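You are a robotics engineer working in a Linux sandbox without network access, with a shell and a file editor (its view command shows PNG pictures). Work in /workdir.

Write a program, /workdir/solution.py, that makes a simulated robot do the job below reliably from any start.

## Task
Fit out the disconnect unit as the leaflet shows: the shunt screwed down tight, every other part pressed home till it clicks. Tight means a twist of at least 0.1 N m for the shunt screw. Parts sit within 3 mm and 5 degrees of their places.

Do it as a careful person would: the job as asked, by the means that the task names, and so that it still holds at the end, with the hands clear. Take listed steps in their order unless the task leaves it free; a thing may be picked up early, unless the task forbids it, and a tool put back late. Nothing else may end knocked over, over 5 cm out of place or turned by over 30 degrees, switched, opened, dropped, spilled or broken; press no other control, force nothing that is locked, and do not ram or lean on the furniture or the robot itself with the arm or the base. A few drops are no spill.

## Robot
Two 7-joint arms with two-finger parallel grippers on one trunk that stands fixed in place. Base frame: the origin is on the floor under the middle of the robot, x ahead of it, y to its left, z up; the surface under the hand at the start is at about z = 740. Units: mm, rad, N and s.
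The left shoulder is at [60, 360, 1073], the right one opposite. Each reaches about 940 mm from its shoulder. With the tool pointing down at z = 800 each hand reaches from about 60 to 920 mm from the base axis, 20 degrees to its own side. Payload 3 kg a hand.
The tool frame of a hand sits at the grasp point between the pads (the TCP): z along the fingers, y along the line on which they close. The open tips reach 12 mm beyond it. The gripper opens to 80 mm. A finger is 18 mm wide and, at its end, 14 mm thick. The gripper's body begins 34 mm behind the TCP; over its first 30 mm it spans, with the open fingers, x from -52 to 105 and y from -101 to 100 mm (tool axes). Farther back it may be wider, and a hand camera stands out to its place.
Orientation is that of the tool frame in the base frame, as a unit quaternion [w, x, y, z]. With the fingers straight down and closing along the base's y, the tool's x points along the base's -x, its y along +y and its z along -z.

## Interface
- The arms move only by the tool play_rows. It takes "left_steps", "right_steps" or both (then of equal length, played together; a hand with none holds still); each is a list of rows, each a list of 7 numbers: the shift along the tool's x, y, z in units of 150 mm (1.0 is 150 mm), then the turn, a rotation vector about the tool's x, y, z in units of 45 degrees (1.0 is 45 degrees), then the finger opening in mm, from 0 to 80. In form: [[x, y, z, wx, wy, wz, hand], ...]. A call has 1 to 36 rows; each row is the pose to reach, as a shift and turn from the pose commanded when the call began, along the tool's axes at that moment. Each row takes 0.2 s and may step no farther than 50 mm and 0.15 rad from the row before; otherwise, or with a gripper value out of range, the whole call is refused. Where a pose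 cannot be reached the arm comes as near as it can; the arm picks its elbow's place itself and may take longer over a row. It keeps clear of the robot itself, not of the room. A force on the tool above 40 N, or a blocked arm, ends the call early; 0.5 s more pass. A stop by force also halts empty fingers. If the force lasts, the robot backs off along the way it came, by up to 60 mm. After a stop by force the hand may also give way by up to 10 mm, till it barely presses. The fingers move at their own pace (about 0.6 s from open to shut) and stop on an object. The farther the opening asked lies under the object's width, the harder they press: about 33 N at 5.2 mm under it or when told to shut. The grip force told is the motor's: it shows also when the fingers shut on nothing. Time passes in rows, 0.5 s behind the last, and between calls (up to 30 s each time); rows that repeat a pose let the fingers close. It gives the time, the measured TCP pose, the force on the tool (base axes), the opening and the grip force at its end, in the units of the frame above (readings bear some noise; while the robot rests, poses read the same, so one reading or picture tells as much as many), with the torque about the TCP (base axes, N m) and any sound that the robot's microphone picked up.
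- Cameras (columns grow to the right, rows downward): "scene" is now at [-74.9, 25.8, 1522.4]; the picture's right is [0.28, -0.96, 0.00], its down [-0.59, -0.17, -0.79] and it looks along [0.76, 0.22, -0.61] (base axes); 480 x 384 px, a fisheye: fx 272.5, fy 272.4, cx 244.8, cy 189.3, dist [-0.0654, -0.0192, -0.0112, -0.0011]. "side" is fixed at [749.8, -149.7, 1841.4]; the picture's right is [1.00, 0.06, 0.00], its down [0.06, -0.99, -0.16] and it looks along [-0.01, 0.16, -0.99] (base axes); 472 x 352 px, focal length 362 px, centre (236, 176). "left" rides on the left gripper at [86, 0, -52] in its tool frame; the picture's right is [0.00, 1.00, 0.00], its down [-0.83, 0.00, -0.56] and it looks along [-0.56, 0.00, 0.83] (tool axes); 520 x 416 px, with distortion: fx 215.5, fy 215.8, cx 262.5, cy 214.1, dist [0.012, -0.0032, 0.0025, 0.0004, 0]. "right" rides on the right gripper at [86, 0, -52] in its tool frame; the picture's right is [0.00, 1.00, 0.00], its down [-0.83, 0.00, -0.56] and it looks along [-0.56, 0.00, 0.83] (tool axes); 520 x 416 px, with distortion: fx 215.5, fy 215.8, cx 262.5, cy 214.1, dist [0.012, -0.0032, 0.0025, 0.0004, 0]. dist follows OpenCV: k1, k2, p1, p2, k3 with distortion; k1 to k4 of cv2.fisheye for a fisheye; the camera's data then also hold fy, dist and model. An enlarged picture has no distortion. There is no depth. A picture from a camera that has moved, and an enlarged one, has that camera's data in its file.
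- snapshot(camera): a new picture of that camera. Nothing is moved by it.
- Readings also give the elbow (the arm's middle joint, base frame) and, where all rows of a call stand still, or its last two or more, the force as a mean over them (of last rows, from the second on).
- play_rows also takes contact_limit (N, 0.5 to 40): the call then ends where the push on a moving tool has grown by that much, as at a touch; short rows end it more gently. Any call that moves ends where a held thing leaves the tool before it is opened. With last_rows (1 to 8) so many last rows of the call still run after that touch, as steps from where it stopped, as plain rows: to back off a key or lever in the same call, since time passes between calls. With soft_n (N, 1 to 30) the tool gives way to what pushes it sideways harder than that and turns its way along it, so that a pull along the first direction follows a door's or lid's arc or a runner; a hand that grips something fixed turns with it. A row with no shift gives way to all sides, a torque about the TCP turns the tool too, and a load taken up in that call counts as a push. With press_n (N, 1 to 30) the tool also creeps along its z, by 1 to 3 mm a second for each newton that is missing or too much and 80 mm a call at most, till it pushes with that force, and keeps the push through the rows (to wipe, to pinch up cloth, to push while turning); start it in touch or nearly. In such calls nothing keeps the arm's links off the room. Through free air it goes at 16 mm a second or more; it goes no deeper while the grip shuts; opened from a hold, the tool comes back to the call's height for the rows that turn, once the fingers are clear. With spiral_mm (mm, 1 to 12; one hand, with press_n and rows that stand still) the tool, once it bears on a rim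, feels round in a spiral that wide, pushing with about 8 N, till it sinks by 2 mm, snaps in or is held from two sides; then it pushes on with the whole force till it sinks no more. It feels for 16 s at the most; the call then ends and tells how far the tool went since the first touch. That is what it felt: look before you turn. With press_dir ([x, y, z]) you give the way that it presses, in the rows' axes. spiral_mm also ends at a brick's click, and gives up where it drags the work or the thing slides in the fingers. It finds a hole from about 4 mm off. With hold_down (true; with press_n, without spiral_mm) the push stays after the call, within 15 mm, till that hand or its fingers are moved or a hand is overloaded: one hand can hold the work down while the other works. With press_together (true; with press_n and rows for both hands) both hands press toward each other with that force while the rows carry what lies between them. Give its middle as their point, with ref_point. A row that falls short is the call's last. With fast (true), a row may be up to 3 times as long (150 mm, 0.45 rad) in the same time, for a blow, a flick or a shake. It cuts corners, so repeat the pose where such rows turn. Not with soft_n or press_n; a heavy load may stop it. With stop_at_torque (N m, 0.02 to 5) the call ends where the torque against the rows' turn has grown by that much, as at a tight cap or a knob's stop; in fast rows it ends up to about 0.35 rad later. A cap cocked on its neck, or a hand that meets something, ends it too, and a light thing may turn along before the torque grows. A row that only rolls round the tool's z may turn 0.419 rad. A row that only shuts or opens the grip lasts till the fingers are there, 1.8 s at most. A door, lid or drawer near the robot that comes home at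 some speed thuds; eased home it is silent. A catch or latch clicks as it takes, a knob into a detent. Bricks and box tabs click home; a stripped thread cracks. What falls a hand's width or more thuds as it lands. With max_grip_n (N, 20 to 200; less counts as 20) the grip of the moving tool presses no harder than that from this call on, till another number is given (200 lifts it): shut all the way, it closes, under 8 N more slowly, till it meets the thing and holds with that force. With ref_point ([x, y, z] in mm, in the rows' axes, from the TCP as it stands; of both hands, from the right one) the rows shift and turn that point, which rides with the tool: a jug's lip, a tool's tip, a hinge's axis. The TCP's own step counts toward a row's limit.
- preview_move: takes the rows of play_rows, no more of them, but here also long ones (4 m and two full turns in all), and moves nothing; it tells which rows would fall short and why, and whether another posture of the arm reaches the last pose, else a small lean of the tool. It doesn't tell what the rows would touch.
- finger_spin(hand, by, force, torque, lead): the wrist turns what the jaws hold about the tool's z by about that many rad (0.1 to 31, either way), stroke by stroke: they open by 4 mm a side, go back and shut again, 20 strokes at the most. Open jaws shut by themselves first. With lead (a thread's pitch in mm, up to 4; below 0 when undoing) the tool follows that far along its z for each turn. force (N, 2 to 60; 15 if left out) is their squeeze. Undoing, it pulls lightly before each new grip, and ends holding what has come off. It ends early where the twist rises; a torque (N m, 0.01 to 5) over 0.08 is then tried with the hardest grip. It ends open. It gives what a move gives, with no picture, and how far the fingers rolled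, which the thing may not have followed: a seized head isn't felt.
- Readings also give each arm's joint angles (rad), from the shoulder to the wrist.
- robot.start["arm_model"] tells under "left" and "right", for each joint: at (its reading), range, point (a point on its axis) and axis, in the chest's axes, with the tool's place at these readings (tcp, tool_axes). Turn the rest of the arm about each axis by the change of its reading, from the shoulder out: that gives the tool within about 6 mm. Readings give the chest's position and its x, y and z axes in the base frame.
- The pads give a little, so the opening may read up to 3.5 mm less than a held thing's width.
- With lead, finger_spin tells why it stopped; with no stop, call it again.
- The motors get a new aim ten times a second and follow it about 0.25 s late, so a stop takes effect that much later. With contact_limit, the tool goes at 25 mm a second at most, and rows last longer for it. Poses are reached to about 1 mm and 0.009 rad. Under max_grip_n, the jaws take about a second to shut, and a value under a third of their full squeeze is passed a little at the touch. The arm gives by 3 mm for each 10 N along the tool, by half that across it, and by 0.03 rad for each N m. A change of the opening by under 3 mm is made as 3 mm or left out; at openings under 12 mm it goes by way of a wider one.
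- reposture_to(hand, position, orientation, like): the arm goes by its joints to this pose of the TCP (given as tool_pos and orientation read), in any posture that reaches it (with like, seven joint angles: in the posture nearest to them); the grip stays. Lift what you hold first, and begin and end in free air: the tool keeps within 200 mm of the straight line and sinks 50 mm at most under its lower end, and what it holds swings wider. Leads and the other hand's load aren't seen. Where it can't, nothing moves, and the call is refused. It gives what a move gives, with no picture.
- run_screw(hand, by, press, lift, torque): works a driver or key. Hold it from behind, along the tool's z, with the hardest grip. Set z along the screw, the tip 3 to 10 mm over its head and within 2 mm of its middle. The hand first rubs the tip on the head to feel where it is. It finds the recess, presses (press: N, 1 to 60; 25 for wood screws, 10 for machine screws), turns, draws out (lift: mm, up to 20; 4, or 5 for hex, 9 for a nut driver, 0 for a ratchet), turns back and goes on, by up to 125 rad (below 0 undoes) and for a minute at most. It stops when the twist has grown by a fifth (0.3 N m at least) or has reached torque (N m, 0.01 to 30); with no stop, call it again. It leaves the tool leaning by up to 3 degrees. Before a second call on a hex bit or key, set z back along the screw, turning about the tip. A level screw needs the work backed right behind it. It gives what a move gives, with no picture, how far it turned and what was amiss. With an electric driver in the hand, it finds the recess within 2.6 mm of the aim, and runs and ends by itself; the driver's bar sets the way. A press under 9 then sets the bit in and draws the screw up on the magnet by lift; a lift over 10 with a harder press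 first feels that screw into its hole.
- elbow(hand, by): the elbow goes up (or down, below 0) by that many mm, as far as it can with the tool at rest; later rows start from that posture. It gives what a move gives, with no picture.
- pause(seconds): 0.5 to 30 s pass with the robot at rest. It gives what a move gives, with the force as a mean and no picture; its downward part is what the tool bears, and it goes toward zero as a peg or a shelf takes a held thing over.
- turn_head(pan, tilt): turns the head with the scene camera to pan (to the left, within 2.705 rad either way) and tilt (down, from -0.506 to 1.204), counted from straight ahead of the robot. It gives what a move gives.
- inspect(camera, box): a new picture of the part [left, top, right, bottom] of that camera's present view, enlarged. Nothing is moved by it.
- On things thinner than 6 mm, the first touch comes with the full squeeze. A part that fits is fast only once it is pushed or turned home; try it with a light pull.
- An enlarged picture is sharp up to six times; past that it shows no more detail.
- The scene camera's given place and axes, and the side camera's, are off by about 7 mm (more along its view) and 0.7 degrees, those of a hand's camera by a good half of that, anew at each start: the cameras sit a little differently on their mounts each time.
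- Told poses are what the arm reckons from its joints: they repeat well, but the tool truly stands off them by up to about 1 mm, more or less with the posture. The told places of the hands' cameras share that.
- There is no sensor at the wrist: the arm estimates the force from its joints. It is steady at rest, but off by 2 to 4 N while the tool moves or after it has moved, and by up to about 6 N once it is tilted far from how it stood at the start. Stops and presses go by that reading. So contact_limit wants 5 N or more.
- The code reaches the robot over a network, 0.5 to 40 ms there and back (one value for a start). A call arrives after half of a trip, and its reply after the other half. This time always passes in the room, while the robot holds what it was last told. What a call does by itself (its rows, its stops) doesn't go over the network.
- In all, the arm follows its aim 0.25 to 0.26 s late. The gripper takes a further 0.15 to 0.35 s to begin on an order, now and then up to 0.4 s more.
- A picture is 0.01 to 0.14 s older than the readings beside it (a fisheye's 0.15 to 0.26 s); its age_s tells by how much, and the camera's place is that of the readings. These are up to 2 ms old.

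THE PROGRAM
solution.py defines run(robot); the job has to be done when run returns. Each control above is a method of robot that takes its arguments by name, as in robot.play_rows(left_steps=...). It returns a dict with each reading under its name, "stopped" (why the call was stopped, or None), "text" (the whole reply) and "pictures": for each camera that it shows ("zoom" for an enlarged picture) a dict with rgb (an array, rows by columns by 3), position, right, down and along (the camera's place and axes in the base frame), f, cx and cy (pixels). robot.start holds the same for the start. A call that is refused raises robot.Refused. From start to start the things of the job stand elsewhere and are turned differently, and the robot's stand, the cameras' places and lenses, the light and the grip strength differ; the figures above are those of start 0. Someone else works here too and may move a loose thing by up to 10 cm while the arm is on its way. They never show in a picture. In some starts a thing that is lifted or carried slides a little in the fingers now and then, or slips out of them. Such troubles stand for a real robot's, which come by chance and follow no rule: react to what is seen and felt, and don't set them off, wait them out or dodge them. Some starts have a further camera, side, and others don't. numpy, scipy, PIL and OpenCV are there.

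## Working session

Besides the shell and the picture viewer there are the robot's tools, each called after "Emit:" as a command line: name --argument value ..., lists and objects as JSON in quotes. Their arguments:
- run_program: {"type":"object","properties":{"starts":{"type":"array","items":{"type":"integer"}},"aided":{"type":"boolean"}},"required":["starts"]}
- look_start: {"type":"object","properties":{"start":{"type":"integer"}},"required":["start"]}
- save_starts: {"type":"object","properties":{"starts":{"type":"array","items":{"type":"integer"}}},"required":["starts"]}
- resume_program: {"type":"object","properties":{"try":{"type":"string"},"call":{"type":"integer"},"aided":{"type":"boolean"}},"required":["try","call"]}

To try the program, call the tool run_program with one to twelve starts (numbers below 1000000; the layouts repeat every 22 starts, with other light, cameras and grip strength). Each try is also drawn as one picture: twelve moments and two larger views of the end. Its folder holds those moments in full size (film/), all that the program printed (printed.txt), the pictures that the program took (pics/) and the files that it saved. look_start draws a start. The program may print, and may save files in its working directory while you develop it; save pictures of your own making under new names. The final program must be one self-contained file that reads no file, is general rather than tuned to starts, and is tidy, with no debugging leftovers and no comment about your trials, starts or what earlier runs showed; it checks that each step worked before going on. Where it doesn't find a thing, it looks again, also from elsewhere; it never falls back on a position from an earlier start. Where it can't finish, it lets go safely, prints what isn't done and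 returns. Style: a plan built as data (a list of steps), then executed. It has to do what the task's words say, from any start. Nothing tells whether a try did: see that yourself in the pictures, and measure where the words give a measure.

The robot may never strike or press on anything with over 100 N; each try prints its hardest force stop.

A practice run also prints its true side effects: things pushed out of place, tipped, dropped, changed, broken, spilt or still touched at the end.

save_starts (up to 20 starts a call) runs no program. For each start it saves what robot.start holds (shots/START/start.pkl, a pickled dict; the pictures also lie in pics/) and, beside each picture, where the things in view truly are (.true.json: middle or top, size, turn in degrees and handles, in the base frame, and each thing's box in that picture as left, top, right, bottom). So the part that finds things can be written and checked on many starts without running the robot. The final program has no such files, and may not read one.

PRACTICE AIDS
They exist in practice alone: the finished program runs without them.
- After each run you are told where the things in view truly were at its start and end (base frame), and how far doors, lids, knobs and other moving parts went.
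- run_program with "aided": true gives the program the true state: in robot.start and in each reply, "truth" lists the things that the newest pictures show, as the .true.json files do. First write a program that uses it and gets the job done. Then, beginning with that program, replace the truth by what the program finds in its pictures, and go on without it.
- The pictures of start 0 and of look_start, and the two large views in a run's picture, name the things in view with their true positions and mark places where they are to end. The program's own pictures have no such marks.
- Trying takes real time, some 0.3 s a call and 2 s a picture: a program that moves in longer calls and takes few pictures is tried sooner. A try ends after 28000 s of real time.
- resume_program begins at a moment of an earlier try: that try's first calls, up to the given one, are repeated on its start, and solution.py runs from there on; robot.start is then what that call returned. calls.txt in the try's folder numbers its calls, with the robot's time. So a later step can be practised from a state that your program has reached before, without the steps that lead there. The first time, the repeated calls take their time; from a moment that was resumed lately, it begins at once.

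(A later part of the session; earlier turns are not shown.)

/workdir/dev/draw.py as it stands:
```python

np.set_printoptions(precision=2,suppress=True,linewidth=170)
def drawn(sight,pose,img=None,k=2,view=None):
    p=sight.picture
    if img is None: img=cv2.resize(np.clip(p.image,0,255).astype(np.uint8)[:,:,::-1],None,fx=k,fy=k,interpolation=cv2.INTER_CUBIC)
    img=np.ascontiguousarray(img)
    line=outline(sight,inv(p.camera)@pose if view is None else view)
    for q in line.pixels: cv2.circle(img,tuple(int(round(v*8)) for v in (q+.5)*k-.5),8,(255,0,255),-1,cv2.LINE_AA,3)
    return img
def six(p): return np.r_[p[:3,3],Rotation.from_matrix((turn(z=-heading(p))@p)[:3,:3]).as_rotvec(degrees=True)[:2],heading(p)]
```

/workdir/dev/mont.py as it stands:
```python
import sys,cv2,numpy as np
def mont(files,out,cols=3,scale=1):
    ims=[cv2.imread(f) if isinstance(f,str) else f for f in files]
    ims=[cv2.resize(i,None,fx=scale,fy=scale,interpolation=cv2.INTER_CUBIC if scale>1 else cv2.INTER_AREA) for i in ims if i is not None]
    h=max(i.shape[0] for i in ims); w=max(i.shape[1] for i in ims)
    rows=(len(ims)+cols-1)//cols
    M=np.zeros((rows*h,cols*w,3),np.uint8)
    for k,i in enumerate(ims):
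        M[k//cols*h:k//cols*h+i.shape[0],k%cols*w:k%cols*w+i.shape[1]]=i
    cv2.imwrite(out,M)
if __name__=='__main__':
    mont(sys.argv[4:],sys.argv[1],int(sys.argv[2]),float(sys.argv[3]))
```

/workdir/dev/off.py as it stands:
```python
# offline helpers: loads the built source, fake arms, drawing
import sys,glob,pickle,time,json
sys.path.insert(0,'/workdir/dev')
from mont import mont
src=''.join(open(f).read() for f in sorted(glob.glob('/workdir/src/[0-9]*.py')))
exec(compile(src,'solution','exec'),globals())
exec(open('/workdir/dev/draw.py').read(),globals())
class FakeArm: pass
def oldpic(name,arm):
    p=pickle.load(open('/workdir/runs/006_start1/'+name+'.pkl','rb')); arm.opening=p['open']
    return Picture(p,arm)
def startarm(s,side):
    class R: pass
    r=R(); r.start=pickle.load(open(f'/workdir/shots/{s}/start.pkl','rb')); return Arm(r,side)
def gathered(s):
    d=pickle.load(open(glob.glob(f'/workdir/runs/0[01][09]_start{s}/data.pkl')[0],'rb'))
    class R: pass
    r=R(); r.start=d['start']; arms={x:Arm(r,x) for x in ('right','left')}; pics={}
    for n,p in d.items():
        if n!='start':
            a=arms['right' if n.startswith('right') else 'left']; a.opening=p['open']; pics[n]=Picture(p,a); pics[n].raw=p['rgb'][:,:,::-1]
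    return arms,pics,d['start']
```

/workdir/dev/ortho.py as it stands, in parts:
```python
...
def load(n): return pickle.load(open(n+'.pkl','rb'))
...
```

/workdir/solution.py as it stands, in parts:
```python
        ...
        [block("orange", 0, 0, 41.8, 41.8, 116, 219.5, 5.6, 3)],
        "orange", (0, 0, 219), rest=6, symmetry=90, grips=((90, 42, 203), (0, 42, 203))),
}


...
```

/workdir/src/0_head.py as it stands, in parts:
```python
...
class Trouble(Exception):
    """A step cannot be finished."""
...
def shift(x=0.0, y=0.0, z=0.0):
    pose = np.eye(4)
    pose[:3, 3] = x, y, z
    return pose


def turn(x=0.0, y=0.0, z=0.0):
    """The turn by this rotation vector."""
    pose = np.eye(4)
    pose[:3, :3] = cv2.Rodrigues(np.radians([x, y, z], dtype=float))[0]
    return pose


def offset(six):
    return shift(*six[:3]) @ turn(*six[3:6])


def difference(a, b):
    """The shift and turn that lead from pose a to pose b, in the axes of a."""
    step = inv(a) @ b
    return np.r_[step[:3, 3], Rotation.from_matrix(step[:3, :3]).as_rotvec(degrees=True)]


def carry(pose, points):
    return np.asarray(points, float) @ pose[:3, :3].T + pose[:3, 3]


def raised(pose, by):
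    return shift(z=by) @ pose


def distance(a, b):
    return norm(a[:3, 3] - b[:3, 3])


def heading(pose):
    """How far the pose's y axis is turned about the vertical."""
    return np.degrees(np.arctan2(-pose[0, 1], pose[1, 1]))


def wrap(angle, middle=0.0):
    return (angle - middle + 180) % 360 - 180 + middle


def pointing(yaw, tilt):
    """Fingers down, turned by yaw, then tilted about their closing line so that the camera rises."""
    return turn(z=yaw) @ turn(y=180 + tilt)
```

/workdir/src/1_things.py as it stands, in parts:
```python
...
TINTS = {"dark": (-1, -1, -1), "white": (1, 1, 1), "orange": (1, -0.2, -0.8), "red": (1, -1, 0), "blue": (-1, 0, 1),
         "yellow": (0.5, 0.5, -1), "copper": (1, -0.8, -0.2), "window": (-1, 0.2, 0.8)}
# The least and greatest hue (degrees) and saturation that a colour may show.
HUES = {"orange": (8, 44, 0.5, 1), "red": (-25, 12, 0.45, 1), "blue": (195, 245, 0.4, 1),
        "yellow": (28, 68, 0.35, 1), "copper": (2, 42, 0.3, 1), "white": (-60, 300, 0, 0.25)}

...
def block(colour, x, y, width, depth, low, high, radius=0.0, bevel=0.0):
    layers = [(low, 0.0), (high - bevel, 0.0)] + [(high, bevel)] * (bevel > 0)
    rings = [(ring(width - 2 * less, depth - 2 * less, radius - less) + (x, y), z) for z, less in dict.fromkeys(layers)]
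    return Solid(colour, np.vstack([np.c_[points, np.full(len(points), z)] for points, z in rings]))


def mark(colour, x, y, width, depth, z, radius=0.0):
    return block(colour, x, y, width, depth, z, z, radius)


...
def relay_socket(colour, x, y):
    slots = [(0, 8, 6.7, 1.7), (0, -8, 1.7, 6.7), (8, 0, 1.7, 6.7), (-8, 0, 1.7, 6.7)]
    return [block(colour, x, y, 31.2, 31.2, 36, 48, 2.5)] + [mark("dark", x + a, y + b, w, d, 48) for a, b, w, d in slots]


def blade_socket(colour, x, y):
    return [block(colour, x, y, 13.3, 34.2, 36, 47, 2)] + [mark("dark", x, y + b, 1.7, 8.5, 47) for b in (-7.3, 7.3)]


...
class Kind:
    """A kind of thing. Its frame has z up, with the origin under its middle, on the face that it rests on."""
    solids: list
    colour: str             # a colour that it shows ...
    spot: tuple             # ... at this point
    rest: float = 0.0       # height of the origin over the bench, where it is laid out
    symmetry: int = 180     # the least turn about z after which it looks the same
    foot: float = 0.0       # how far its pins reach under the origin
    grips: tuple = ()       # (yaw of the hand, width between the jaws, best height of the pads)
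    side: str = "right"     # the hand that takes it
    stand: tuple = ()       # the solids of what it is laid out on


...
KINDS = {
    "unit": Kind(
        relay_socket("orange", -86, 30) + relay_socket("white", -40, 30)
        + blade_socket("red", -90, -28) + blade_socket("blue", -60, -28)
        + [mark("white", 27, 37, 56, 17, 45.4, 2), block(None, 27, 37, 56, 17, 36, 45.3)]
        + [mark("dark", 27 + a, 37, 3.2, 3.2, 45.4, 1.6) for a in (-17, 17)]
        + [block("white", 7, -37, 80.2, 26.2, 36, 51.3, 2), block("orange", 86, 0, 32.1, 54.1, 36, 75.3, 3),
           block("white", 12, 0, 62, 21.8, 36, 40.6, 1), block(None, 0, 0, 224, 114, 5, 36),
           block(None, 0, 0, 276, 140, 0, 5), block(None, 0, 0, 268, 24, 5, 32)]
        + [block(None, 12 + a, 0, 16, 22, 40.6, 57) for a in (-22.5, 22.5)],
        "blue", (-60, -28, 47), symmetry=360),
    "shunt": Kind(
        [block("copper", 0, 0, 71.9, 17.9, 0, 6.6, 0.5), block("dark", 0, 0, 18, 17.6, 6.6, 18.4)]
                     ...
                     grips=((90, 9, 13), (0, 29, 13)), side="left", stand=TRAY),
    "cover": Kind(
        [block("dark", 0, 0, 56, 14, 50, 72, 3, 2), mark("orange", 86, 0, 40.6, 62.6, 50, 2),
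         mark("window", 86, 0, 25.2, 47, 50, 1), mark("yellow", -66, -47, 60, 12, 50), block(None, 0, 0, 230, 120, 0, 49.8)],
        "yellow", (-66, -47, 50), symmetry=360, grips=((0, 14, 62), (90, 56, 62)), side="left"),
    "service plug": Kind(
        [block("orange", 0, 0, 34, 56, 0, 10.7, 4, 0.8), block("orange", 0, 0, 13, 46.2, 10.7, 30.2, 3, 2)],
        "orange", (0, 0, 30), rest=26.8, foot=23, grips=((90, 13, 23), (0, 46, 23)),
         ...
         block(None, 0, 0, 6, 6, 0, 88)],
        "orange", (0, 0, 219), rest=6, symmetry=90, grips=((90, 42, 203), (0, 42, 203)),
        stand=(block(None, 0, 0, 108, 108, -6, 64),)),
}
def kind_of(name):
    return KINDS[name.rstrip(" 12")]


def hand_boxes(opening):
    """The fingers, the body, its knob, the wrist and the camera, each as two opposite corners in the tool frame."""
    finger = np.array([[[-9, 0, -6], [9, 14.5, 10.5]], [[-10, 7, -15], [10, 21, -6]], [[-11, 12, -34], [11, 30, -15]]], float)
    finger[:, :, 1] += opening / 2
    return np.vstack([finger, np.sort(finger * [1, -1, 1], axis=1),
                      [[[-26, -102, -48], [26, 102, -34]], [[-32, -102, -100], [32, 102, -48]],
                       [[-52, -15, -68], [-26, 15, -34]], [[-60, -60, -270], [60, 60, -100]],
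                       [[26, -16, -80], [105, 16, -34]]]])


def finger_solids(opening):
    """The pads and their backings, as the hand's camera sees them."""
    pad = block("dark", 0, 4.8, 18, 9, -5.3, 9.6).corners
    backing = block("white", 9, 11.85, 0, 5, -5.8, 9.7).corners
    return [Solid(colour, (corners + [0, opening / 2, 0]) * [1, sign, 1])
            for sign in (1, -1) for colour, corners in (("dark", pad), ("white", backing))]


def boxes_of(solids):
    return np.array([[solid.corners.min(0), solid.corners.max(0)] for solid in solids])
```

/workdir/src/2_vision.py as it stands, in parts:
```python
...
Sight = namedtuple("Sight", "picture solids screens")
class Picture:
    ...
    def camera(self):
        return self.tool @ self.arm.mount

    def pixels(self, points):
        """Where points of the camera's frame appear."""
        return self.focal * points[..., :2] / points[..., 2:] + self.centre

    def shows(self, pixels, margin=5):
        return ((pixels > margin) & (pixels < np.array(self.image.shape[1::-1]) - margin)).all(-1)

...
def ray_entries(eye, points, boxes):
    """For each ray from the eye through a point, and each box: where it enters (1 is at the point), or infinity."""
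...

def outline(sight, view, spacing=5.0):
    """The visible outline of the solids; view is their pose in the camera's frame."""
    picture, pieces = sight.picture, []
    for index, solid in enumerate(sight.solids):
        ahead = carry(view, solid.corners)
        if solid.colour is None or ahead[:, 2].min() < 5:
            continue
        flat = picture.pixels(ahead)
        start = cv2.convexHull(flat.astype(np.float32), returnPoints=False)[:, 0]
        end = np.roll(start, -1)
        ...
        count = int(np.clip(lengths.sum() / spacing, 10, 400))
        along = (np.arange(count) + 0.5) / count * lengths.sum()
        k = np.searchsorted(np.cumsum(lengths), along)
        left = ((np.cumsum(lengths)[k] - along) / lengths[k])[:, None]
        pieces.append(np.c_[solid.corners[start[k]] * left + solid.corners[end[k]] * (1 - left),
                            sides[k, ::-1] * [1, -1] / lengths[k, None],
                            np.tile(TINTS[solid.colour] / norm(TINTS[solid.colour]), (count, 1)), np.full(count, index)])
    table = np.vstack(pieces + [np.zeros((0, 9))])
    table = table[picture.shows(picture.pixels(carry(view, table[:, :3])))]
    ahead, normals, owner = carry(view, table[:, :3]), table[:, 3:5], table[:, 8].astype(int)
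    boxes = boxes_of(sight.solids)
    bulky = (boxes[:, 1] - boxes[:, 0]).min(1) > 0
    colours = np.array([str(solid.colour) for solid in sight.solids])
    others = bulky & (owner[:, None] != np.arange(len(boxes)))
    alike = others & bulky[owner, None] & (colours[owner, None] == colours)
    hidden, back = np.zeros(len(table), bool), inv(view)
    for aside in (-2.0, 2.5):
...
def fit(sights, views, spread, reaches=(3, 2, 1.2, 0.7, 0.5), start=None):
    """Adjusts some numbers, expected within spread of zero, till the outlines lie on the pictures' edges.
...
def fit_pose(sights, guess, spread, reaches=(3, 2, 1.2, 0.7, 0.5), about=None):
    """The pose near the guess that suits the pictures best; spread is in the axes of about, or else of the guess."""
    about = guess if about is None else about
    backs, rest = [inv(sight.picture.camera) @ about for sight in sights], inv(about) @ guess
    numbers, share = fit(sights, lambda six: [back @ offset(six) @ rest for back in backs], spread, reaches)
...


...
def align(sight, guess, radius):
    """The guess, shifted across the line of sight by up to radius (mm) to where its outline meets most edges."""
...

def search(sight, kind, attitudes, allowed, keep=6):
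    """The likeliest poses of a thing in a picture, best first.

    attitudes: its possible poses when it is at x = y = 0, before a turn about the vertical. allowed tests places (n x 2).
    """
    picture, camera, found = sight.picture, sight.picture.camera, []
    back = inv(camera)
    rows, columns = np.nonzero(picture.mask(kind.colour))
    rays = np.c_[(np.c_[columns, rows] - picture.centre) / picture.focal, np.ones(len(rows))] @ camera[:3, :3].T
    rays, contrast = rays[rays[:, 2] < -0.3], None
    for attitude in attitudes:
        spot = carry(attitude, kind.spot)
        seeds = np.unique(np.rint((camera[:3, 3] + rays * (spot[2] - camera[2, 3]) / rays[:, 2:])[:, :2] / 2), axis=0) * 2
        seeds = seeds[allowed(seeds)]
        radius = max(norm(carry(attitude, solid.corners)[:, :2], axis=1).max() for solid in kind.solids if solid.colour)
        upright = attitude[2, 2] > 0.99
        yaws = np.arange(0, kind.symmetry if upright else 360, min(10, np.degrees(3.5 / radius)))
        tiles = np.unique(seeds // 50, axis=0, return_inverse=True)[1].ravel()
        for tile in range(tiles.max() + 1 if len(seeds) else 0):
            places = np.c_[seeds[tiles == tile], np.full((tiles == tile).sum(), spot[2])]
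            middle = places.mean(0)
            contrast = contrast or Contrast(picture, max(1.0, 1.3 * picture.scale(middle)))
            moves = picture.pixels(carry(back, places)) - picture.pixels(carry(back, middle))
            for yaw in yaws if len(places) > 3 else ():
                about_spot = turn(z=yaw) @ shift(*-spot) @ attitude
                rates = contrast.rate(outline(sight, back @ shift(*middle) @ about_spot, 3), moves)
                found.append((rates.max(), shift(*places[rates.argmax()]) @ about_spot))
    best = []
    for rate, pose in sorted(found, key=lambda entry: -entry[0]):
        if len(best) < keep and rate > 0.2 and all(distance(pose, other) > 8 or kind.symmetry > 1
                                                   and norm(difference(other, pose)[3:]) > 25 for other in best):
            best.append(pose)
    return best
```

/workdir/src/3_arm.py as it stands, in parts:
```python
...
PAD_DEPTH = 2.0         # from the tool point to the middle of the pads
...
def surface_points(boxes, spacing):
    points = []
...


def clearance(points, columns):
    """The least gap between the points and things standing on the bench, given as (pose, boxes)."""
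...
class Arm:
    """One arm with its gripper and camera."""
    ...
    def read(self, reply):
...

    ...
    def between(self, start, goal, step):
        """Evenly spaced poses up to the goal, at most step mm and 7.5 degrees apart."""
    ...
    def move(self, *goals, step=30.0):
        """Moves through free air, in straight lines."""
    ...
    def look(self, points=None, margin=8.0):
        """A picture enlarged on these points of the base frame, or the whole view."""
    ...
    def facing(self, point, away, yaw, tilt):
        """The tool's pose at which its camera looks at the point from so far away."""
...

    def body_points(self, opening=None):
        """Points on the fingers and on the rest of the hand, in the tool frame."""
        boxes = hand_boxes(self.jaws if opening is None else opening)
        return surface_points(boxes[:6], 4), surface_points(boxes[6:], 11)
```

```bash
cd /workdir; python3 - <<'EOF'
p='src/1_things.py'; s=open(p).read()
a=s.index('    "unit": Kind('); b=s.index('    "shunt": Kind(')
s=s[:a]+'''    "unit": Kind(
        relay_socket("orange", -88, 30) + relay_socket("white", -42, 30)
        + blade_socket("red", -92, -28) + blade_socket("blue", -62, -28)
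        + [mark("white", 25, 37, 56, 17, 45.4, 2), block(None, 25, 37, 56, 17, 36, 45.3)]
        + [mark("dark", 25 + a, 37, 3.2, 3.2, 45.4, 1.6) for a in (-17, 17)]
        + [block("white", 5, -37, 80.2, 26.2, 36, 51.3, 2), block("orange", 84, 0, 32.1, 54.1, 36, 75.3, 3),
           block("white", 10, 0, 62, 21.8, 36, 40.6, 1), block(None, 0, 0, 226, 116, 6, 36),
           block(None, 0, 0, 276, 140, 0, 6), block(None, 0, 0, 268, 24, 6, 32)]
        + [block(None, 10 + a, 0, 16, 22, 40.6, 57) for a in (-23, 23)],
        "blue", (-62, -28, 47), symmetry=360),
'''+s[b:]
a=s.index('    "cover": Kind('); b=s.index('    "service plug": Kind(')
s=s[:a]+'''    "cover": Kind(
        [block("dark", -4.3, 0, 55.2, 13.6, 48.6, 70, 3, 2.5), mark("orange", 84, 0, 40.6, 62.6, 48.5, 2),
         mark("window", 84, 0, 25.4, 47.4, 48.3, 1), mark("yellow", -70.4, -48, 60.2, 12.2, 48.8),
         block(None, 0, 0, 230, 120, 0, 48)],
        "yellow", (-70, -48, 49), symmetry=360, grips=((0, 14, 62), (90, 56, 62)), side="left", clear=True),
'''+s[b:]
s=s.replace('''    stand: tuple = () ''','''    clear: bool = False     # whether it can be seen through
    stand: tuple = () ''')
open(p,'w').write(s)

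p='src/2_vision.py'; s=open(p).read()
s=s.replace('''def outline(sight, view, spacing=5.0):
    """The visible outline of the solids; view is their pose in the camera's frame."""''','''def outline(sight, view, spacing=5.0, margin=5):
    """The visible outline of the solids, to within margin of the picture's rim; view is their pose in the camera's frame."""''')
s=s.replace("picture.shows(picture.pixels(carry(view, table[:, :3])))]","picture.shows(picture.pixels(carry(view, table[:, :3])), margin)]")
s=s.replace("@ about_spot, 3), moves)","@ about_spot, 3, -999), moves)")
s=s.replace('''def search(sight, kind, attitudes, allowed, keep=6):''','''def search(picture, kind, attitudes, allowed, keep=6):''')
s=s.replace('''    picture, camera, found = sight.picture, sight.picture.camera, []
''','''    sight, camera, found = Sight(picture, kind.solids, []), picture.camera, []
''')
s=s.replace('''    rays, contrast = rays[rays[:, 2] < -0.3], None
''','''    in_tool = inv(picture.tool)
    behind_hand = ray_entries(carry(in_tool, camera[:3, 3]), carry(in_tool, camera[:3, 3] + rays), hand_boxes(picture.opening)[:-1])
    rays, contrast = rays[(rays[:, 2] < -0.3) & np.isinf(behind_hand).all(1)], None
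''')
open(p,'w').write(s)
EOF
cat > src/4_bench.py <<'EOF'
# ---------------------------------------------------------------- the bench

BENCH_TOP = 740.0
# Where a hand's camera looks for things: the point (y counts to the hand's own side), its distance, yaw and tilt.
LOOKOUTS = [((700, 230), 370, 180, 38), ((880, 380), 480, 180, 72), ((800, 60), 340, 180, 34), ((760, 400), 350, 150, 34),
            ((720, 200), 400, 0, 0), ((600, 100), 340, 90, 20), ((600, 400), 340, 90, 20)]
ON_BENCH = [4, 4, 0.3, 0.05, 0.05, 4]   # how far a thing that stands upright may be from where it is thought to be
LOOSE = [4, 4, 4, 4, 4, 4]

# A way to hold a thing: its pose in the tool frame, its width between the jaws, and the pose that it is brought to.
Grasp = namedtuple("Grasp", "hold width seat")


class Bench:
    """What is known about the things on the bench, and the arms' ways among them."""

    def __init__(self, robot):
        self.robot = robot
        self.arms = {side: Arm(robot, side) for side in ("left", "right")}
        self.poses = {}     # the things that stand somewhere
        self.stands = {}    # the trays and the block that they were laid out on, as (pose, boxes)
        self.fitted = set()

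    def columns(self, but=None):
        top = np.array([[[400, -900, 0], [1200, 900, BENCH_TOP]]])
        return ([(np.eye(4), top), *self.stands.values()]
                + [(pose, boxes_of(kind_of(name).solids)) for name, pose in self.poses.items() if name != but])

    def note(self, name, pose):
        self.poses[name], kind = pose, kind_of(name)
        if kind.stand and name not in self.fitted and abs(pose[2, 3] - BENCH_TOP - kind.rest) < 2.5 and pose[2, 2] > 0.99:
            self.stands[name] = pose, boxes_of(kind.stand)

    def sight(self, picture, name, solids=None):
        """A thing in a picture, with all that may hide it."""
        arm, screens = picture.arm, [(picture.tool, hand_boxes(picture.opening)[:-1])]
        others = {**self.poses, **({arm.held: picture.tool @ arm.hold} if arm.held else {})}
        for other, pose in others.items():
            kind = kind_of(other)
            if other != name and (name != "unit" or distance(pose, self.poses.get(name, pose)) < 250) and other != "unit":
                screens.append((pose, boxes_of([solid for solid in kind.solids if solid.colour or not kind.clear])))
        return Sight(picture, solids or kind_of(name).solids, screens)

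    # ---- ways

    def gap(self, arm, pose, columns):
        """How far the hand and what it holds stay from the columns."""
        points = [surface_points(hand_boxes(arm.jaws), 16)]
        if arm.held:
            kind = kind_of(arm.held)
            points.append(carry(arm.hold, surface_points(boxes_of(kind.solids) - [[0, 0, kind.foot], [0, 0, 0]], 16)))
        return clearance(carry(pose, np.vstack(points)), columns)

    def travel(self, arm, goal):
        """Takes the hand to the goal, over whatever stands between and within the arm's reach."""
        start, columns = arm.aim, self.columns()
        needed = min(20, self.gap(arm, start, columns) - 1, self.gap(arm, goal, columns) - 1)
        lowest_slack = min(0, arm.slack(start), arm.slack(goal)) - 6

        def drawn_in(pose, height, pull):
            inward = (arm.shoulder - pose[:3, 3])[:2]
            return shift(*inward * pull / norm(inward), max(0, BENCH_TOP + height - pose[2, 3])) @ pose

        ways = sorted(itertools.product((0, 140, 190, 240, 290, 340, 400, 460), (0, 40, 80, 140, 220)), key=sum)
        for height, pull in ways:
            stops = [start, drawn_in(start, height, 0), drawn_in(start, height, pull), drawn_in(goal, height, pull),
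                     drawn_in(goal, height, 0), goal]
            for route in (stops, stops[:1] + stops[2:4] + stops[5:]):
                route = [start] + [b for a, b in zip(route, route[1:]) if not np.allclose(a, b)]
                poses = [pose for a, b in zip(route, route[1:]) for pose in arm.between(a, b, 20)]
                if (all(arm.slack(pose) >= lowest_slack for pose in poses)
                        and all(self.gap(arm, pose, columns) >= needed for pose in poses)):
                    return arm.move(*route[1:], goal)
        raise Trouble(f"the {arm.side} arm finds no free way")

    def park(self, arm):
        goal = shift(440, 420 * arm.sign, 1090) @ pointing(-90 * arm.sign, 0)
        if distance(arm.pose, goal) > 5:
            self.travel(arm, goal)

    def use(self, side):
        """The arm of that side, with the other one out of its way."""
        self.park(self.arms["left" if side == "right" else "right"])
        return self.arms[side]

    def view(self, arm, point, away=150.0):
        """Takes the camera to where it looks at the point, turning the hand as little as may be."""
        columns, yaw = self.columns(), arm.yaw(arm.aim)
        choices = [(abs(turned - yaw) / 30 + abs(tilt - 20) / 10 + more / 15, arm.facing(point, away + more, turned, tilt))
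                   for turned in (yaw, *np.arange(0, 200, 30) * -arm.sign) for tilt in range(-20, 60, 10) for more in (0, 60, 150)]
        for _, pose in sorted(choices, key=lambda choice: choice[0]):
            if arm.slack(pose) > 5 and self.gap(arm, pose, columns) > 25:
                return self.travel(arm, pose)
        raise Trouble(f"the {arm.side} camera cannot get a view")

    # ---- finding

    def close_look(self, arm, name, pose, margin=8.0):
        corners = np.vstack([solid.corners for solid in kind_of(name).solids if solid.colour])
        return arm.look(carry(pose, corners), margin)

    def measure(self, arm, name, guess, spread=ON_BENCH, radius=6.0):
        """The thing's pose from where the camera is now, or None if it isn't seen near the guess."""
        sight = self.sight(self.close_look(arm, name, guess, radius + 3), name)
        near = align(sight, guess, radius)
        eye = sight.picture.camera[:3, 3]
        near[:3, 3] = eye + (near[:3, 3] - eye) * (guess[2, 3] - eye[2]) / (near[2, 3] - eye[2])
        pose, share = fit_pose([sight], near, spread)
        return pose if share > 0.6 else None

    def spot(self, arm, picture, name):
        """Looks for a thing all over a picture and checks the likeliest places in enlarged ones. Returns whether it is found."""
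        kind = kind_of(name)
        taken = [(pose, boxes_of(kind_of(other).solids)) for other, pose in self.poses.items() if other != name]

        def free(places):
            free = (abs(places - (760, 0)) < (290, 620)).all(1)
            for pose, boxes in taken:
                local = carry(inv(pose), np.c_[places, np.full(len(places), pose[2, 3])])[:, None, :2]
                free &= ~((local > boxes[:, 0, :2]) & (local < boxes[:, 1, :2])).all(2).any(1)
            return free

        best, least = None, 0.68
        for guess in search(picture, kind, [shift(z=BENCH_TOP + kind.rest)], free):
            sight = Sight(self.close_look(arm, name, guess, 14), kind.solids, [])
            whole = len(outline(sight, inv(sight.picture.camera) @ guess, margin=-999).points)
            pose, share = fit_pose([sight], guess, [5, 5, 2, 0.3, 0.3, 6], (4, 3, 2, 1.2, 0.8))
            share *= len(outline(sight, inv(sight.picture.camera) @ pose).points) / max(whole, 1)
            if share > least:
                best, least = pose, share
            if least > 0.85:
                break
        if best is not None:
            self.note(name, shift(*best[:2, 3], BENCH_TOP + kind.rest) @ turn(z=heading(best)))
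        return best is not None

    def find(self, arm, names):
        """Looks for the things from one lookout after another. Returns those that it did not find."""
        for name in names:
            self.poses.pop(name, None)
        for (x, y), away, yaw, tilt in LOOKOUTS:
            if names:
                arm.jaws = arm.jaws if arm.held else 80.0
                self.travel(arm, arm.facing((x, y * arm.sign, BENCH_TOP), away, -yaw * arm.sign, tilt))
                picture = arm.look()
                names = [name for name in names if not self.spot(arm, picture, name)]
        return names

    def calibrate(self, arm):
        """Works out how the camera sits on the hand: its turn from three views of the unit, its place from the fingers."""
        unit, sights, seen = self.poses["unit"], [], []
        for yaw, tilt, opening in ((180, 30, 30), (90, -15, 55), (0, -12, 76)):
            arm.jaws, columns = float(opening), self.columns()
            views = (arm.facing(carry(unit, (0, 0, 45)), away, -yaw * arm.sign, tilt) for away in range(170, 400, 30))
            self.travel(arm, next(pose for pose in views if self.gap(arm, pose, columns) > 25))
            sights.append(self.sight(arm.look(), "unit"))
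            pose, _ = fit_pose(sights[-1:], align(sights[-1], unit, 24), [15, 15, 15, 1, 1, 2], (5, 4, 3, 2, 1.2, 0.7))
            seen.append(inv(sights[-1].picture.camera) @ pose)
        pictures = [sight.picture for sight in sights]

        def unit_views(numbers):
            return [inv(picture.tool @ arm.told_mount @ offset(numbers)) @ unit @ offset(numbers[6:]) for picture in pictures]

        spread, corners = np.array([4, 4, 6, 0.6, 0.6, 0.6, 8, 8, 1, 0.1, 0.1, 3]), [[-80, -30, 47], [-80, 30, 47], [80, 0, 60]]
        start = least_squares(lambda numbers: np.r_[numbers / spread, np.ravel(
            [carry(a, corners) - carry(b, corners) for a, b in zip(unit_views(numbers), seen)])], np.zeros(12)).x
        numbers, share = fit(sights, unit_views, spread, (2, 1.2, 0.7, 0.5), start)
        mount = arm.told_mount @ offset(numbers)
        fingers = [Sight(picture, finger_solids(picture.opening), []) for picture in pictures]
        finer, finger_share = fit(fingers, lambda six: [inv(mount @ offset(six))] * 3, [1, 1, 1, 0.02, 0.02, 0.05], (2, 1.2, 0.8, 0.5))
        if share < 0.6 or finger_share < 0.4:
            raise Trouble(f"the {arm.side} camera does not show the unit and the fingers where they should be")
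        arm.mount, self.poses["unit"] = mount @ offset(finer), unit @ offset(numbers[6:])
        log("calibrated", arm.side, numbers, share, finer, finger_share)  # DEV

    # ---- grasps

    def choose_grasp(self, arm, name, seat):
        """The best way to take the thing from where it stands to the seat, or None."""
        kind, pose = kind_of(name), self.poses[name]
        here = self.columns()
        seats = [seat @ turn(z=angle) for angle in range(0, 360, kind.symmetry)]
        middle = kind.solids[0].corners.mean(0) if kind.clear else np.zeros(3)
        choices = []
        for (rank, (yaw, width, height)), flip, tilt, higher, goal in itertools.product(
                enumerate(kind.grips), (0, 180), range(-45, 46, 3), (0, 2, 4), seats):
            tool = shift(*middle[:2], height + higher) @ pointing(yaw + flip, tilt) @ shift(z=-PAD_DEPTH)
            slack = min(arm.slack(raised(end @ tool, lift)) for end in (pose, goal) for lift in (0, 45))
            if slack >= 0:
                choices.append((2 * rank + abs(tilt) / 9 + higher / 2 + max(0, 12 - slack) / 8, Grasp(inv(tool), width, goal)))
        best, least = None, np.inf
        for cost, grasp in sorted(choices, key=lambda choice: choice[0]):
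            if cost < least:
                there = self.columns(but=name) + [(grasp.seat, boxes_of(kind.solids))]
                for end, columns, opening in ((pose, here, grasp.width + 9), (grasp.seat, there, grasp.width + 5)):
                    fingers, body = (clearance(carry(end @ inv(grasp.hold), points), columns) for points in arm.body_points(opening))
                    cost += 3 * max(0, 2 - fingers) + max(0, 14 - body) / 2 if fingers > 0 and body > 3 else np.inf
                if cost < least:
                    best, least = grasp, cost
        return best


EOF
cat > dev/o8.py <<'EOF'
from off import *
def log(*a): pass
TN={'shunt':'copper shunt','screw 1':'shunt screw','screw 2':'shunt screw','cartridge fuse':'cartridge fuse','resistor':'precharge resistor','white relay':'heater relay','orange relay':'precharge relay','blue fuse':'large blade fuse','red fuse':'large blade fuse','cover':'clear cover','service plug':'service plug','driver':'electric cross screwdriver'}
SEATS={'shunt':shift(5,-37,47.8),'resistor':shift(25,37,45.4),'cartridge fuse':shift(10,0,50),'white relay':shift(-42,30,48),'orange relay':shift(-88,30,48),'blue fuse':shift(-62,-28,47),'red fuse':shift(-92,-28,47),'cover':shift(0,0,30),'service plug':shift(84,0,79)}
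def truthbench(s):
    class R: pass
    r=R(); r.start=pickle.load(open(f'/workdir/shots/{s}/start.pkl','rb')); b=Bench(r)
    T={}
    for s2 in (s,s+22):
      for f in glob.glob(f'/workdir/shots/{s2}/pics/000_*.true.json'):
        for t in json.load(open(f))['things']:
            if s2==s or t['name'] not in T: T.setdefault(t['name'],{})[tuple(t['centre'])]=t
    b.poses['unit']=shift(769.5,-50,740)@turn(z=-90)
    for n,tn in TN.items():
        if tn not in T: print('missing',n); continue
        ts=sorted(T[tn].values(),key=lambda t:t['centre'][1]); t=ts[-1] if n in('red fuse','screw 1') else ts[0]
        b.note(n,shift(*t['centre'][:2],740+kind_of(n).rest)@turn(z=t['yaw']))
    return b
if __name__=='__main__':
  for s in range(int(sys.argv[1]),int(sys.argv[2])):
    b=truthbench(s); out=[]; t=time.time()
    for n,seat in SEATS.items():
        a=b.arms[kind_of(n).side]; g=b.choose_grasp(a,n,b.poses['unit']@seat)
        if g is None: out.append(n[:5]+':NONE'); b.poses[n]=b.poses['unit']@seat; continue
        tool=g.seat@inv(g.hold); yaw=a.yaw(tool); tilt=wrap(difference(turn(z=yaw),tool@turn(y=180))[4])
        out.append(f"{n[:5]}:{yaw:.0f}/{tilt:.0f}/w{g.width}/h{carry(inv(g.hold),[0,0,2])[2]:.0f}")
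        b.poses[n]=g.seat; b.fitted.add(n)
    print(s,' '.join(out),'%.0fs'%(time.time()-t))
EOF
cd dev; python3 o8.py 0 22
```

```text
0 shunt:180/9/w26/h19 resis:NONE cartr:NONE white:0/-15/w28/h20 orang:-90/-15/w28/h16 blue :0/0/w9/h13 red f:0/0/w9/h13 cover:0/-15/w56/h62 servi:0/0/w13/h23 6s
1 shunt:180/9/w26/h19 resis:NONE cartr:NONE white:0/-15/w28/h20 orang:-90/-18/w28/h16 blue :0/0/w9/h13 red f:0/0/w9/h13 cover:0/-15/w56/h62 servi:0/0/w13/h23 6s
2 shunt:180/24/w26/h21 resis:NONE cartr:NONE white:0/-15/w28/h20 orang:-90/-18/w28/h16 blue :0/0/w9/h13 red f:0/0/w9/h13 cover:-90/-18/w14/h62 servi:0/0/w13/h23 6s
3 shunt:NONE resis:NONE cartr:NONE white:-180/15/w28/h20 orang:-90/-21/w28/h16 blue :0/0/w9/h13 red f:0/0/w9/h13 cover:-180/18/w56/h62 servi:0/0/w13/h23 6s
4 shunt:NONE resis:NONE cartr:NONE white:0/-15/w28/h20 orang:-90/-15/w28/h16 blue :0/0/w9/h13 red f:0/0/w9/h13 cover:0/-15/w56/h62 servi:0/0/w13/h23 6s
5 shunt:0/0/w26/h17 resis:NONE cartr:NONE white:-180/15/w28/h20 orang:-90/-15/w28/h16 blue :0/0/w9/h13 red f:0/0/w9/h13 cover:-90/-18/w14/h62 servi:0/0/w13/h23 5s
6 shunt:0/-12/w26/h19 resis:NONE cartr:NONE white:-180/15/w28/h20 orang:90/15/w28/h16 blue :0/0/w9/h13 red f:0/0/w9/h13 cover:-90/-18/w14/h62 servi:0/0/w13/h23 6s
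7 shunt:180/30/w26/h21 resis:NONE cartr:NONE white:0/-15/w28/h20 orang:-90/-18/w28/h16 blue :0/0/w9/h13 red f:0/0/w9/h13 cover:-90/-18/w14/h62 servi:0/0/w13/h23 6s
8 shunt:NONE resis:NONE cartr:NONE white:-180/15/w28/h20 orang:-90/-15/w28/h16 blue :0/0/w9/h13 red f:0/0/w9/h13 cover:0/-15/w56/h62 servi:0/0/w13/h23 5s
9 shunt:NONE resis:NONE cartr:NONE white:0/-15/w28/h20 orang:-90/-18/w28/h16 blue :0/0/w9/h13 red f:0/0/w9/h13 cover:0/-18/w56/h62 servi:0/0/w13/h23 5s
missing driver
10 shunt:0/0/w26/h17 resis:NONE cartr:NONE white:-180/15/w28/h20 orang:-90/-15/w28/h16 blue :0/0/w9/h13 red f:0/0/w9/h13 cover:-90/-18/w14/h62 servi:0/0/w13/h23 5s
missing driver
11 shunt:0/-3/w26/h19 resis:NONE cartr:NONE white:-180/15/w28/h20 orang:-90/-18/w28/h16 blue :0/0/w9/h13 red f:0/0/w9/h13 cover:-90/-18/w14/h62 servi:0/0/w13/h23 5s
12 shunt:NONE resis:NONE cartr:NONE white:0/-15/w28/h20 orang:-180/9/w28/h20 blue :0/0/w9/h13 red f:0/0/w9/h13 cover:-90/-18/w14/h62 servi:0/0/w13/h23 6s
13 shunt:180/33/w26/h21 resis:NONE cartr:NONE white:0/-15/w28/h20 orang:-90/-21/w28/h16 blue :0/0/w9/h13 red f:0/0/w9/h13 cover:0/-15/w56/h62 servi:0/0/w13/h23 6s
missing driver
14 shunt:0/-12/w26/h19 resis:NONE cartr:NONE white:0/-15/w28/h20 orang:-90/-21/w28/h16 blue :0/0/w9/h13 red f:0/0/w9/h13 cover:0/-15/w56/h62 servi:0/0/w13/h23 5s
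15 shunt:90/-6/w18/h19 resis:NONE cartr:NONE white:-180/15/w28/h20 orang:-90/-15/w28/h16 blue :0/0/w9/h13 red f:0/0/w9/h13 cover:NONE servi:0/-3/w13/h23 7s
16 shunt:180/12/w26/h19 resis:NONE cartr:NONE white:0/-15/w28/h20 orang:-90/-21/w28/h16 blue :0/0/w9/h13 red f:0/0/w9/h13 cover:0/-21/w56/h62 servi:0/0/w13/h23 9s
17 shunt:NONE resis:NONE cartr:NONE white:0/-15/w28/h20 orang:-90/-18/w28/h16 blue :0/0/w9/h13 red f:0/0/w9/h13 cover:-90/-18/w14/h62 servi:0/0/w13/h23 4s
18 shunt:180/24/w26/h21 resis:NONE cartr:NONE white:0/-15/w28/h20 orang:-90/-15/w28/h16 blue :0/0/w9/h13 red f:0/0/w9/h13 cover:0/-15/w56/h62 servi:0/0/w13/h23 5s
19 shunt:90/15/w18/h17 resis:NONE cartr:NONE white:0/-15/w28/h20 orang:-90/-15/w28/h16 blue :0/0/w9/h13 red f:0/0/w9/h13 cover:0/-21/w56/h62 servi:0/0/w13/h23 9s
20 shunt:NONE resis:NONE cartr:NONE white:0/-15/w28/h20 orang:90/15/w28/h16 blue :0/0/w9/h13 red f:0/0/w9/h13 cover:-180/21/w56/h62 servi:0/0/w13/h23 5s
missing driver
21 shunt:90/6/w18/h19 resis:NONE cartr:NONE white:-180/15/w28/h20 orang:-90/-15/w28/h16 blue :0/0/w9/h13 red f:0/0/w9/h13 cover:-90/-18/w14/h62 servi:0/0/w13/h23 6s
```

```bash
cd /workdir; python3 - <<'EOF'
p='src/1_things.py'; s=open(p).read()
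a=s.index('def hand_boxes'); b=s.index('def finger_solids')
s=s[:a]+'''def hand_boxes(opening):
    """Five steps of each finger, then the body, its knob, the wrist and the camera, as opposite corners in the tool frame."""
    finger = np.array([[[-9, 0, -6], [9, 14.4, 10.5]], [[-9, 8, -10], [9, 16.4, -6]], [[-9.5, 10, -15], [9.5, 19, -10]],
                       [[-10, 12, -21], [10, 22.5, -15]], [[-11, 14, -34], [11, 29, -21]]])
    finger[:, :, 1] += opening / 2
    return np.vstack([finger, np.sort(finger * [1, -1, 1], axis=1),
                      [[[-26, -102, -48], [26, 102, -34]], [[-32, -102, -100], [32, 102, -48]],
                       [[-52, -15, -68], [-26, 15, -34]], [[-60, -60, -270], [60, 60, -100]],
                       [[26, -16, -80], [105, 16, -34]]]])


'''+s[b:]
s=s.replace('''grips=((90, 42, 203), (0, 42, 203)),
        stand=(block(None, 0, 0, 108, 108, -6, 64),)),''','''grips=((90, 42, 203), (0, 42, 203))),
    "block": Kind(
        [block("brown", 0, 0, 105, 70, 0, 70), mark("dark", 0, 0, 9, 9, 70, 4.5)], "brown", (25, 0, 70)),''')
s=s.replace('''"copper": (1, -0.8, -0.2), "window"''','''"copper": (1, -0.8, -0.2), "brown": (1, -1, -0.3), "window"''')
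s=s.replace('''"copper": (2, 42, 0.3, 1), ''','''"copper": (2, 42, 0.3, 1), "brown": (2, 50, 0.25, 1),\n        ''')
open(p,'w').write(s)
p='src/3_arm.py'; s=open(p).read()
s=s.replace("surface_points(boxes[:6], 4), surface_points(boxes[6:], 11)","surface_points(boxes[:10], 5), surface_points(boxes[10:], 12)")
open(p,'w').write(s)
p='dev/o8.py'; s=open(p).read()
s=s.replace("    return b\n","    if 'driver' in b.poses: b.note('block',raised(b.poses['driver'],-6))\n    return b\n")
open(p,'w').write(s)
EOF
cat > dev/o9.py <<'EOF'
from o8 import *
b=truthbench(1); U=b.poses['unit']
b.poses['shunt']=U@SEATS['shunt']
def table(name,side,grips,tilts,lifts=(0,),offs=(0,),extra=3):
    a=b.arms[side]; kind=kind_of(name); seat=U@SEATS[name]
    for yaw,width,h in grips:
      for t in tilts:
        for off in offs:
          row=[]
          for l in lifts:
            s=raised(seat,l)
            tool=s@shift(z=h)@turn(z=yaw)@shift(x=off)@pointing(0,t)@shift(z=-2)
            cols=b.columns(but=name)+[(s,boxes_of(kind.solids))]
            f,bd=(clearance(carry(tool,p),b.columns(but=name)) for p in a.body_points(width+extra))
            row.append('sl%4.0f f%5.1f b%5.1f'%(a.slack(tool),f,bd))
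          print(name,side,'yaw',round(a.yaw(tool)),'t',t,'off',off,' | '.join(row))
table('resistor','left',[(270,50,13)],(21,24,27),(0,5),(0,-4))
table('resistor','left',[(0,14,13)],(-27,-33,-39),(0,5))
table('resistor','left',[(180,14,13)],(27,33,39),(0,5))
b.poses['resistor']=U@SEATS['resistor']
table('cartridge fuse','right',[(180,14,3),(180,14,6)],(0,),(0,10))
a=b.arms['right']
for s in (3,4,8,9,12,17,20):
    b=truthbench(s); kind=kind_of('shunt'); ok=[]
    for yaw,width,h in ((90,26,19),(270,26,19),(0,18,17),(180,18,17)):
        for t in range(-45,46,3):
            tool=b.poses['shunt']@shift(z=h)@pointing(yaw,t)@shift(z=-2)
            f,bd=(clearance(carry(tool,p),b.columns()) for p in a.body_points(width+9))
            if a.slack(tool)>0: ok.append((round(a.yaw(tool)),t,round(f),round(bd)))
    print(s,six(b.poses['shunt'])[[0,1,5]],six(b.poses['block'])[[0,1,5]],sorted(ok,key=lambda x:-x[3])[:4])
EOF
cd dev; python3 o9.py
```

```text
resistor left yaw -180 t 21 off 0 sl -20 f -4.6 b  7.4 | sl -19 f -2.5 b 12.4
resistor left yaw -180 t 21 off -4 sl -23 f -1.8 b  7.4 | sl -23 f -0.1 b 12.4
resistor left yaw -180 t 24 off 0 sl -14 f -5.4 b  5.0 | sl -13 f -2.5 b  9.4
resistor left yaw -180 t 24 off -4 sl -17 f -2.7 b  5.4 | sl -17 f -0.6 b 10.4
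resistor left yaw -180 t 27 off 0 sl  -8 f -6.0 b  2.6 | sl  -8 f -2.5 b  6.2
resistor left yaw -180 t 27 off -4 sl -12 f -3.6 b  3.4 | sl -11 f -1.3 b  8.4
resistor left yaw -90 t -27 off 0 sl -37 f  1.3 b -5.2 | sl -37 f  3.1 b -0.2
resistor left yaw -90 t -33 off 0 sl -32 f  1.0 b-10.3 | sl -31 f  3.1 b-10.3
resistor left yaw -90 t -39 off 0 sl -28 f  0.7 b-15.7 | sl -27 f  3.1 b-13.8
resistor left yaw 90 t 27 off 0 sl -37 f  1.3 b 13.9 | sl -37 f  3.1 b 18.5
resistor left yaw 90 t 33 off 0 sl -32 f  1.0 b 11.6 | sl -31 f  3.1 b 15.5
resistor left yaw 90 t 39 off 0 sl -28 f  0.7 b  5.7 | sl -27 f  3.1 b 10.7
cartridge fuse right yaw 90 t 0 off 0 sl  18 f  0.6 b 13.7 | sl  19 f  3.4 b 23.7
cartridge fuse right yaw 90 t 0 off 0 sl  18 f  1.0 b 16.7 | sl  19 f  5.2 b 26.7
3 [ 902. -275. -111.] [ 859. -423.  -54.] [(-21, -30, 1, -3), (159, 30, 1, -3), (159, 36, 0, -3), (159, 42, 0, -3)]
4 [ 887. -227. -101.] [ 912. -335.  -91.] [(-11, -30, 1, -2), (169, 30, 1, -2), (169, 33, 0, -2), (-11, -27, 1, -3)]
8 [ 869. -256.  -60.] [ 846. -372. -106.] [(30, -12, 2, -12), (210, 12, 2, -12), (30, -15, 2, -13), (30, -18, 2, -14)]
9 [ 886. -268.  -90.] [ 851. -399. -111.] [(0, -24, 1, -23), (0, -21, 1, -23), (180, 21, 1, -23), (180, 24, 1, -23)]
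12 [ 897. -273.  -70.] [ 854. -410. -114.] [(20, -21, 1, -15), (200, 21, 1, -15), (20, -24, 1, -16), (200, 24, 1, -16)]
17 [ 895. -136. -105.] [ 898. -388. -104.] [(165, 42, 0, -15), (165, 45, 0, -15), (-15, -42, 0, -43), (-15, -45, 0, -46)]
20 [ 853. -299.  -94.] [ 865. -426.  -89.] [(176, 39, 0, -7), (176, 42, 0, -7), (176, 45, 0, -7), (176, 36, 0, -9)]
```

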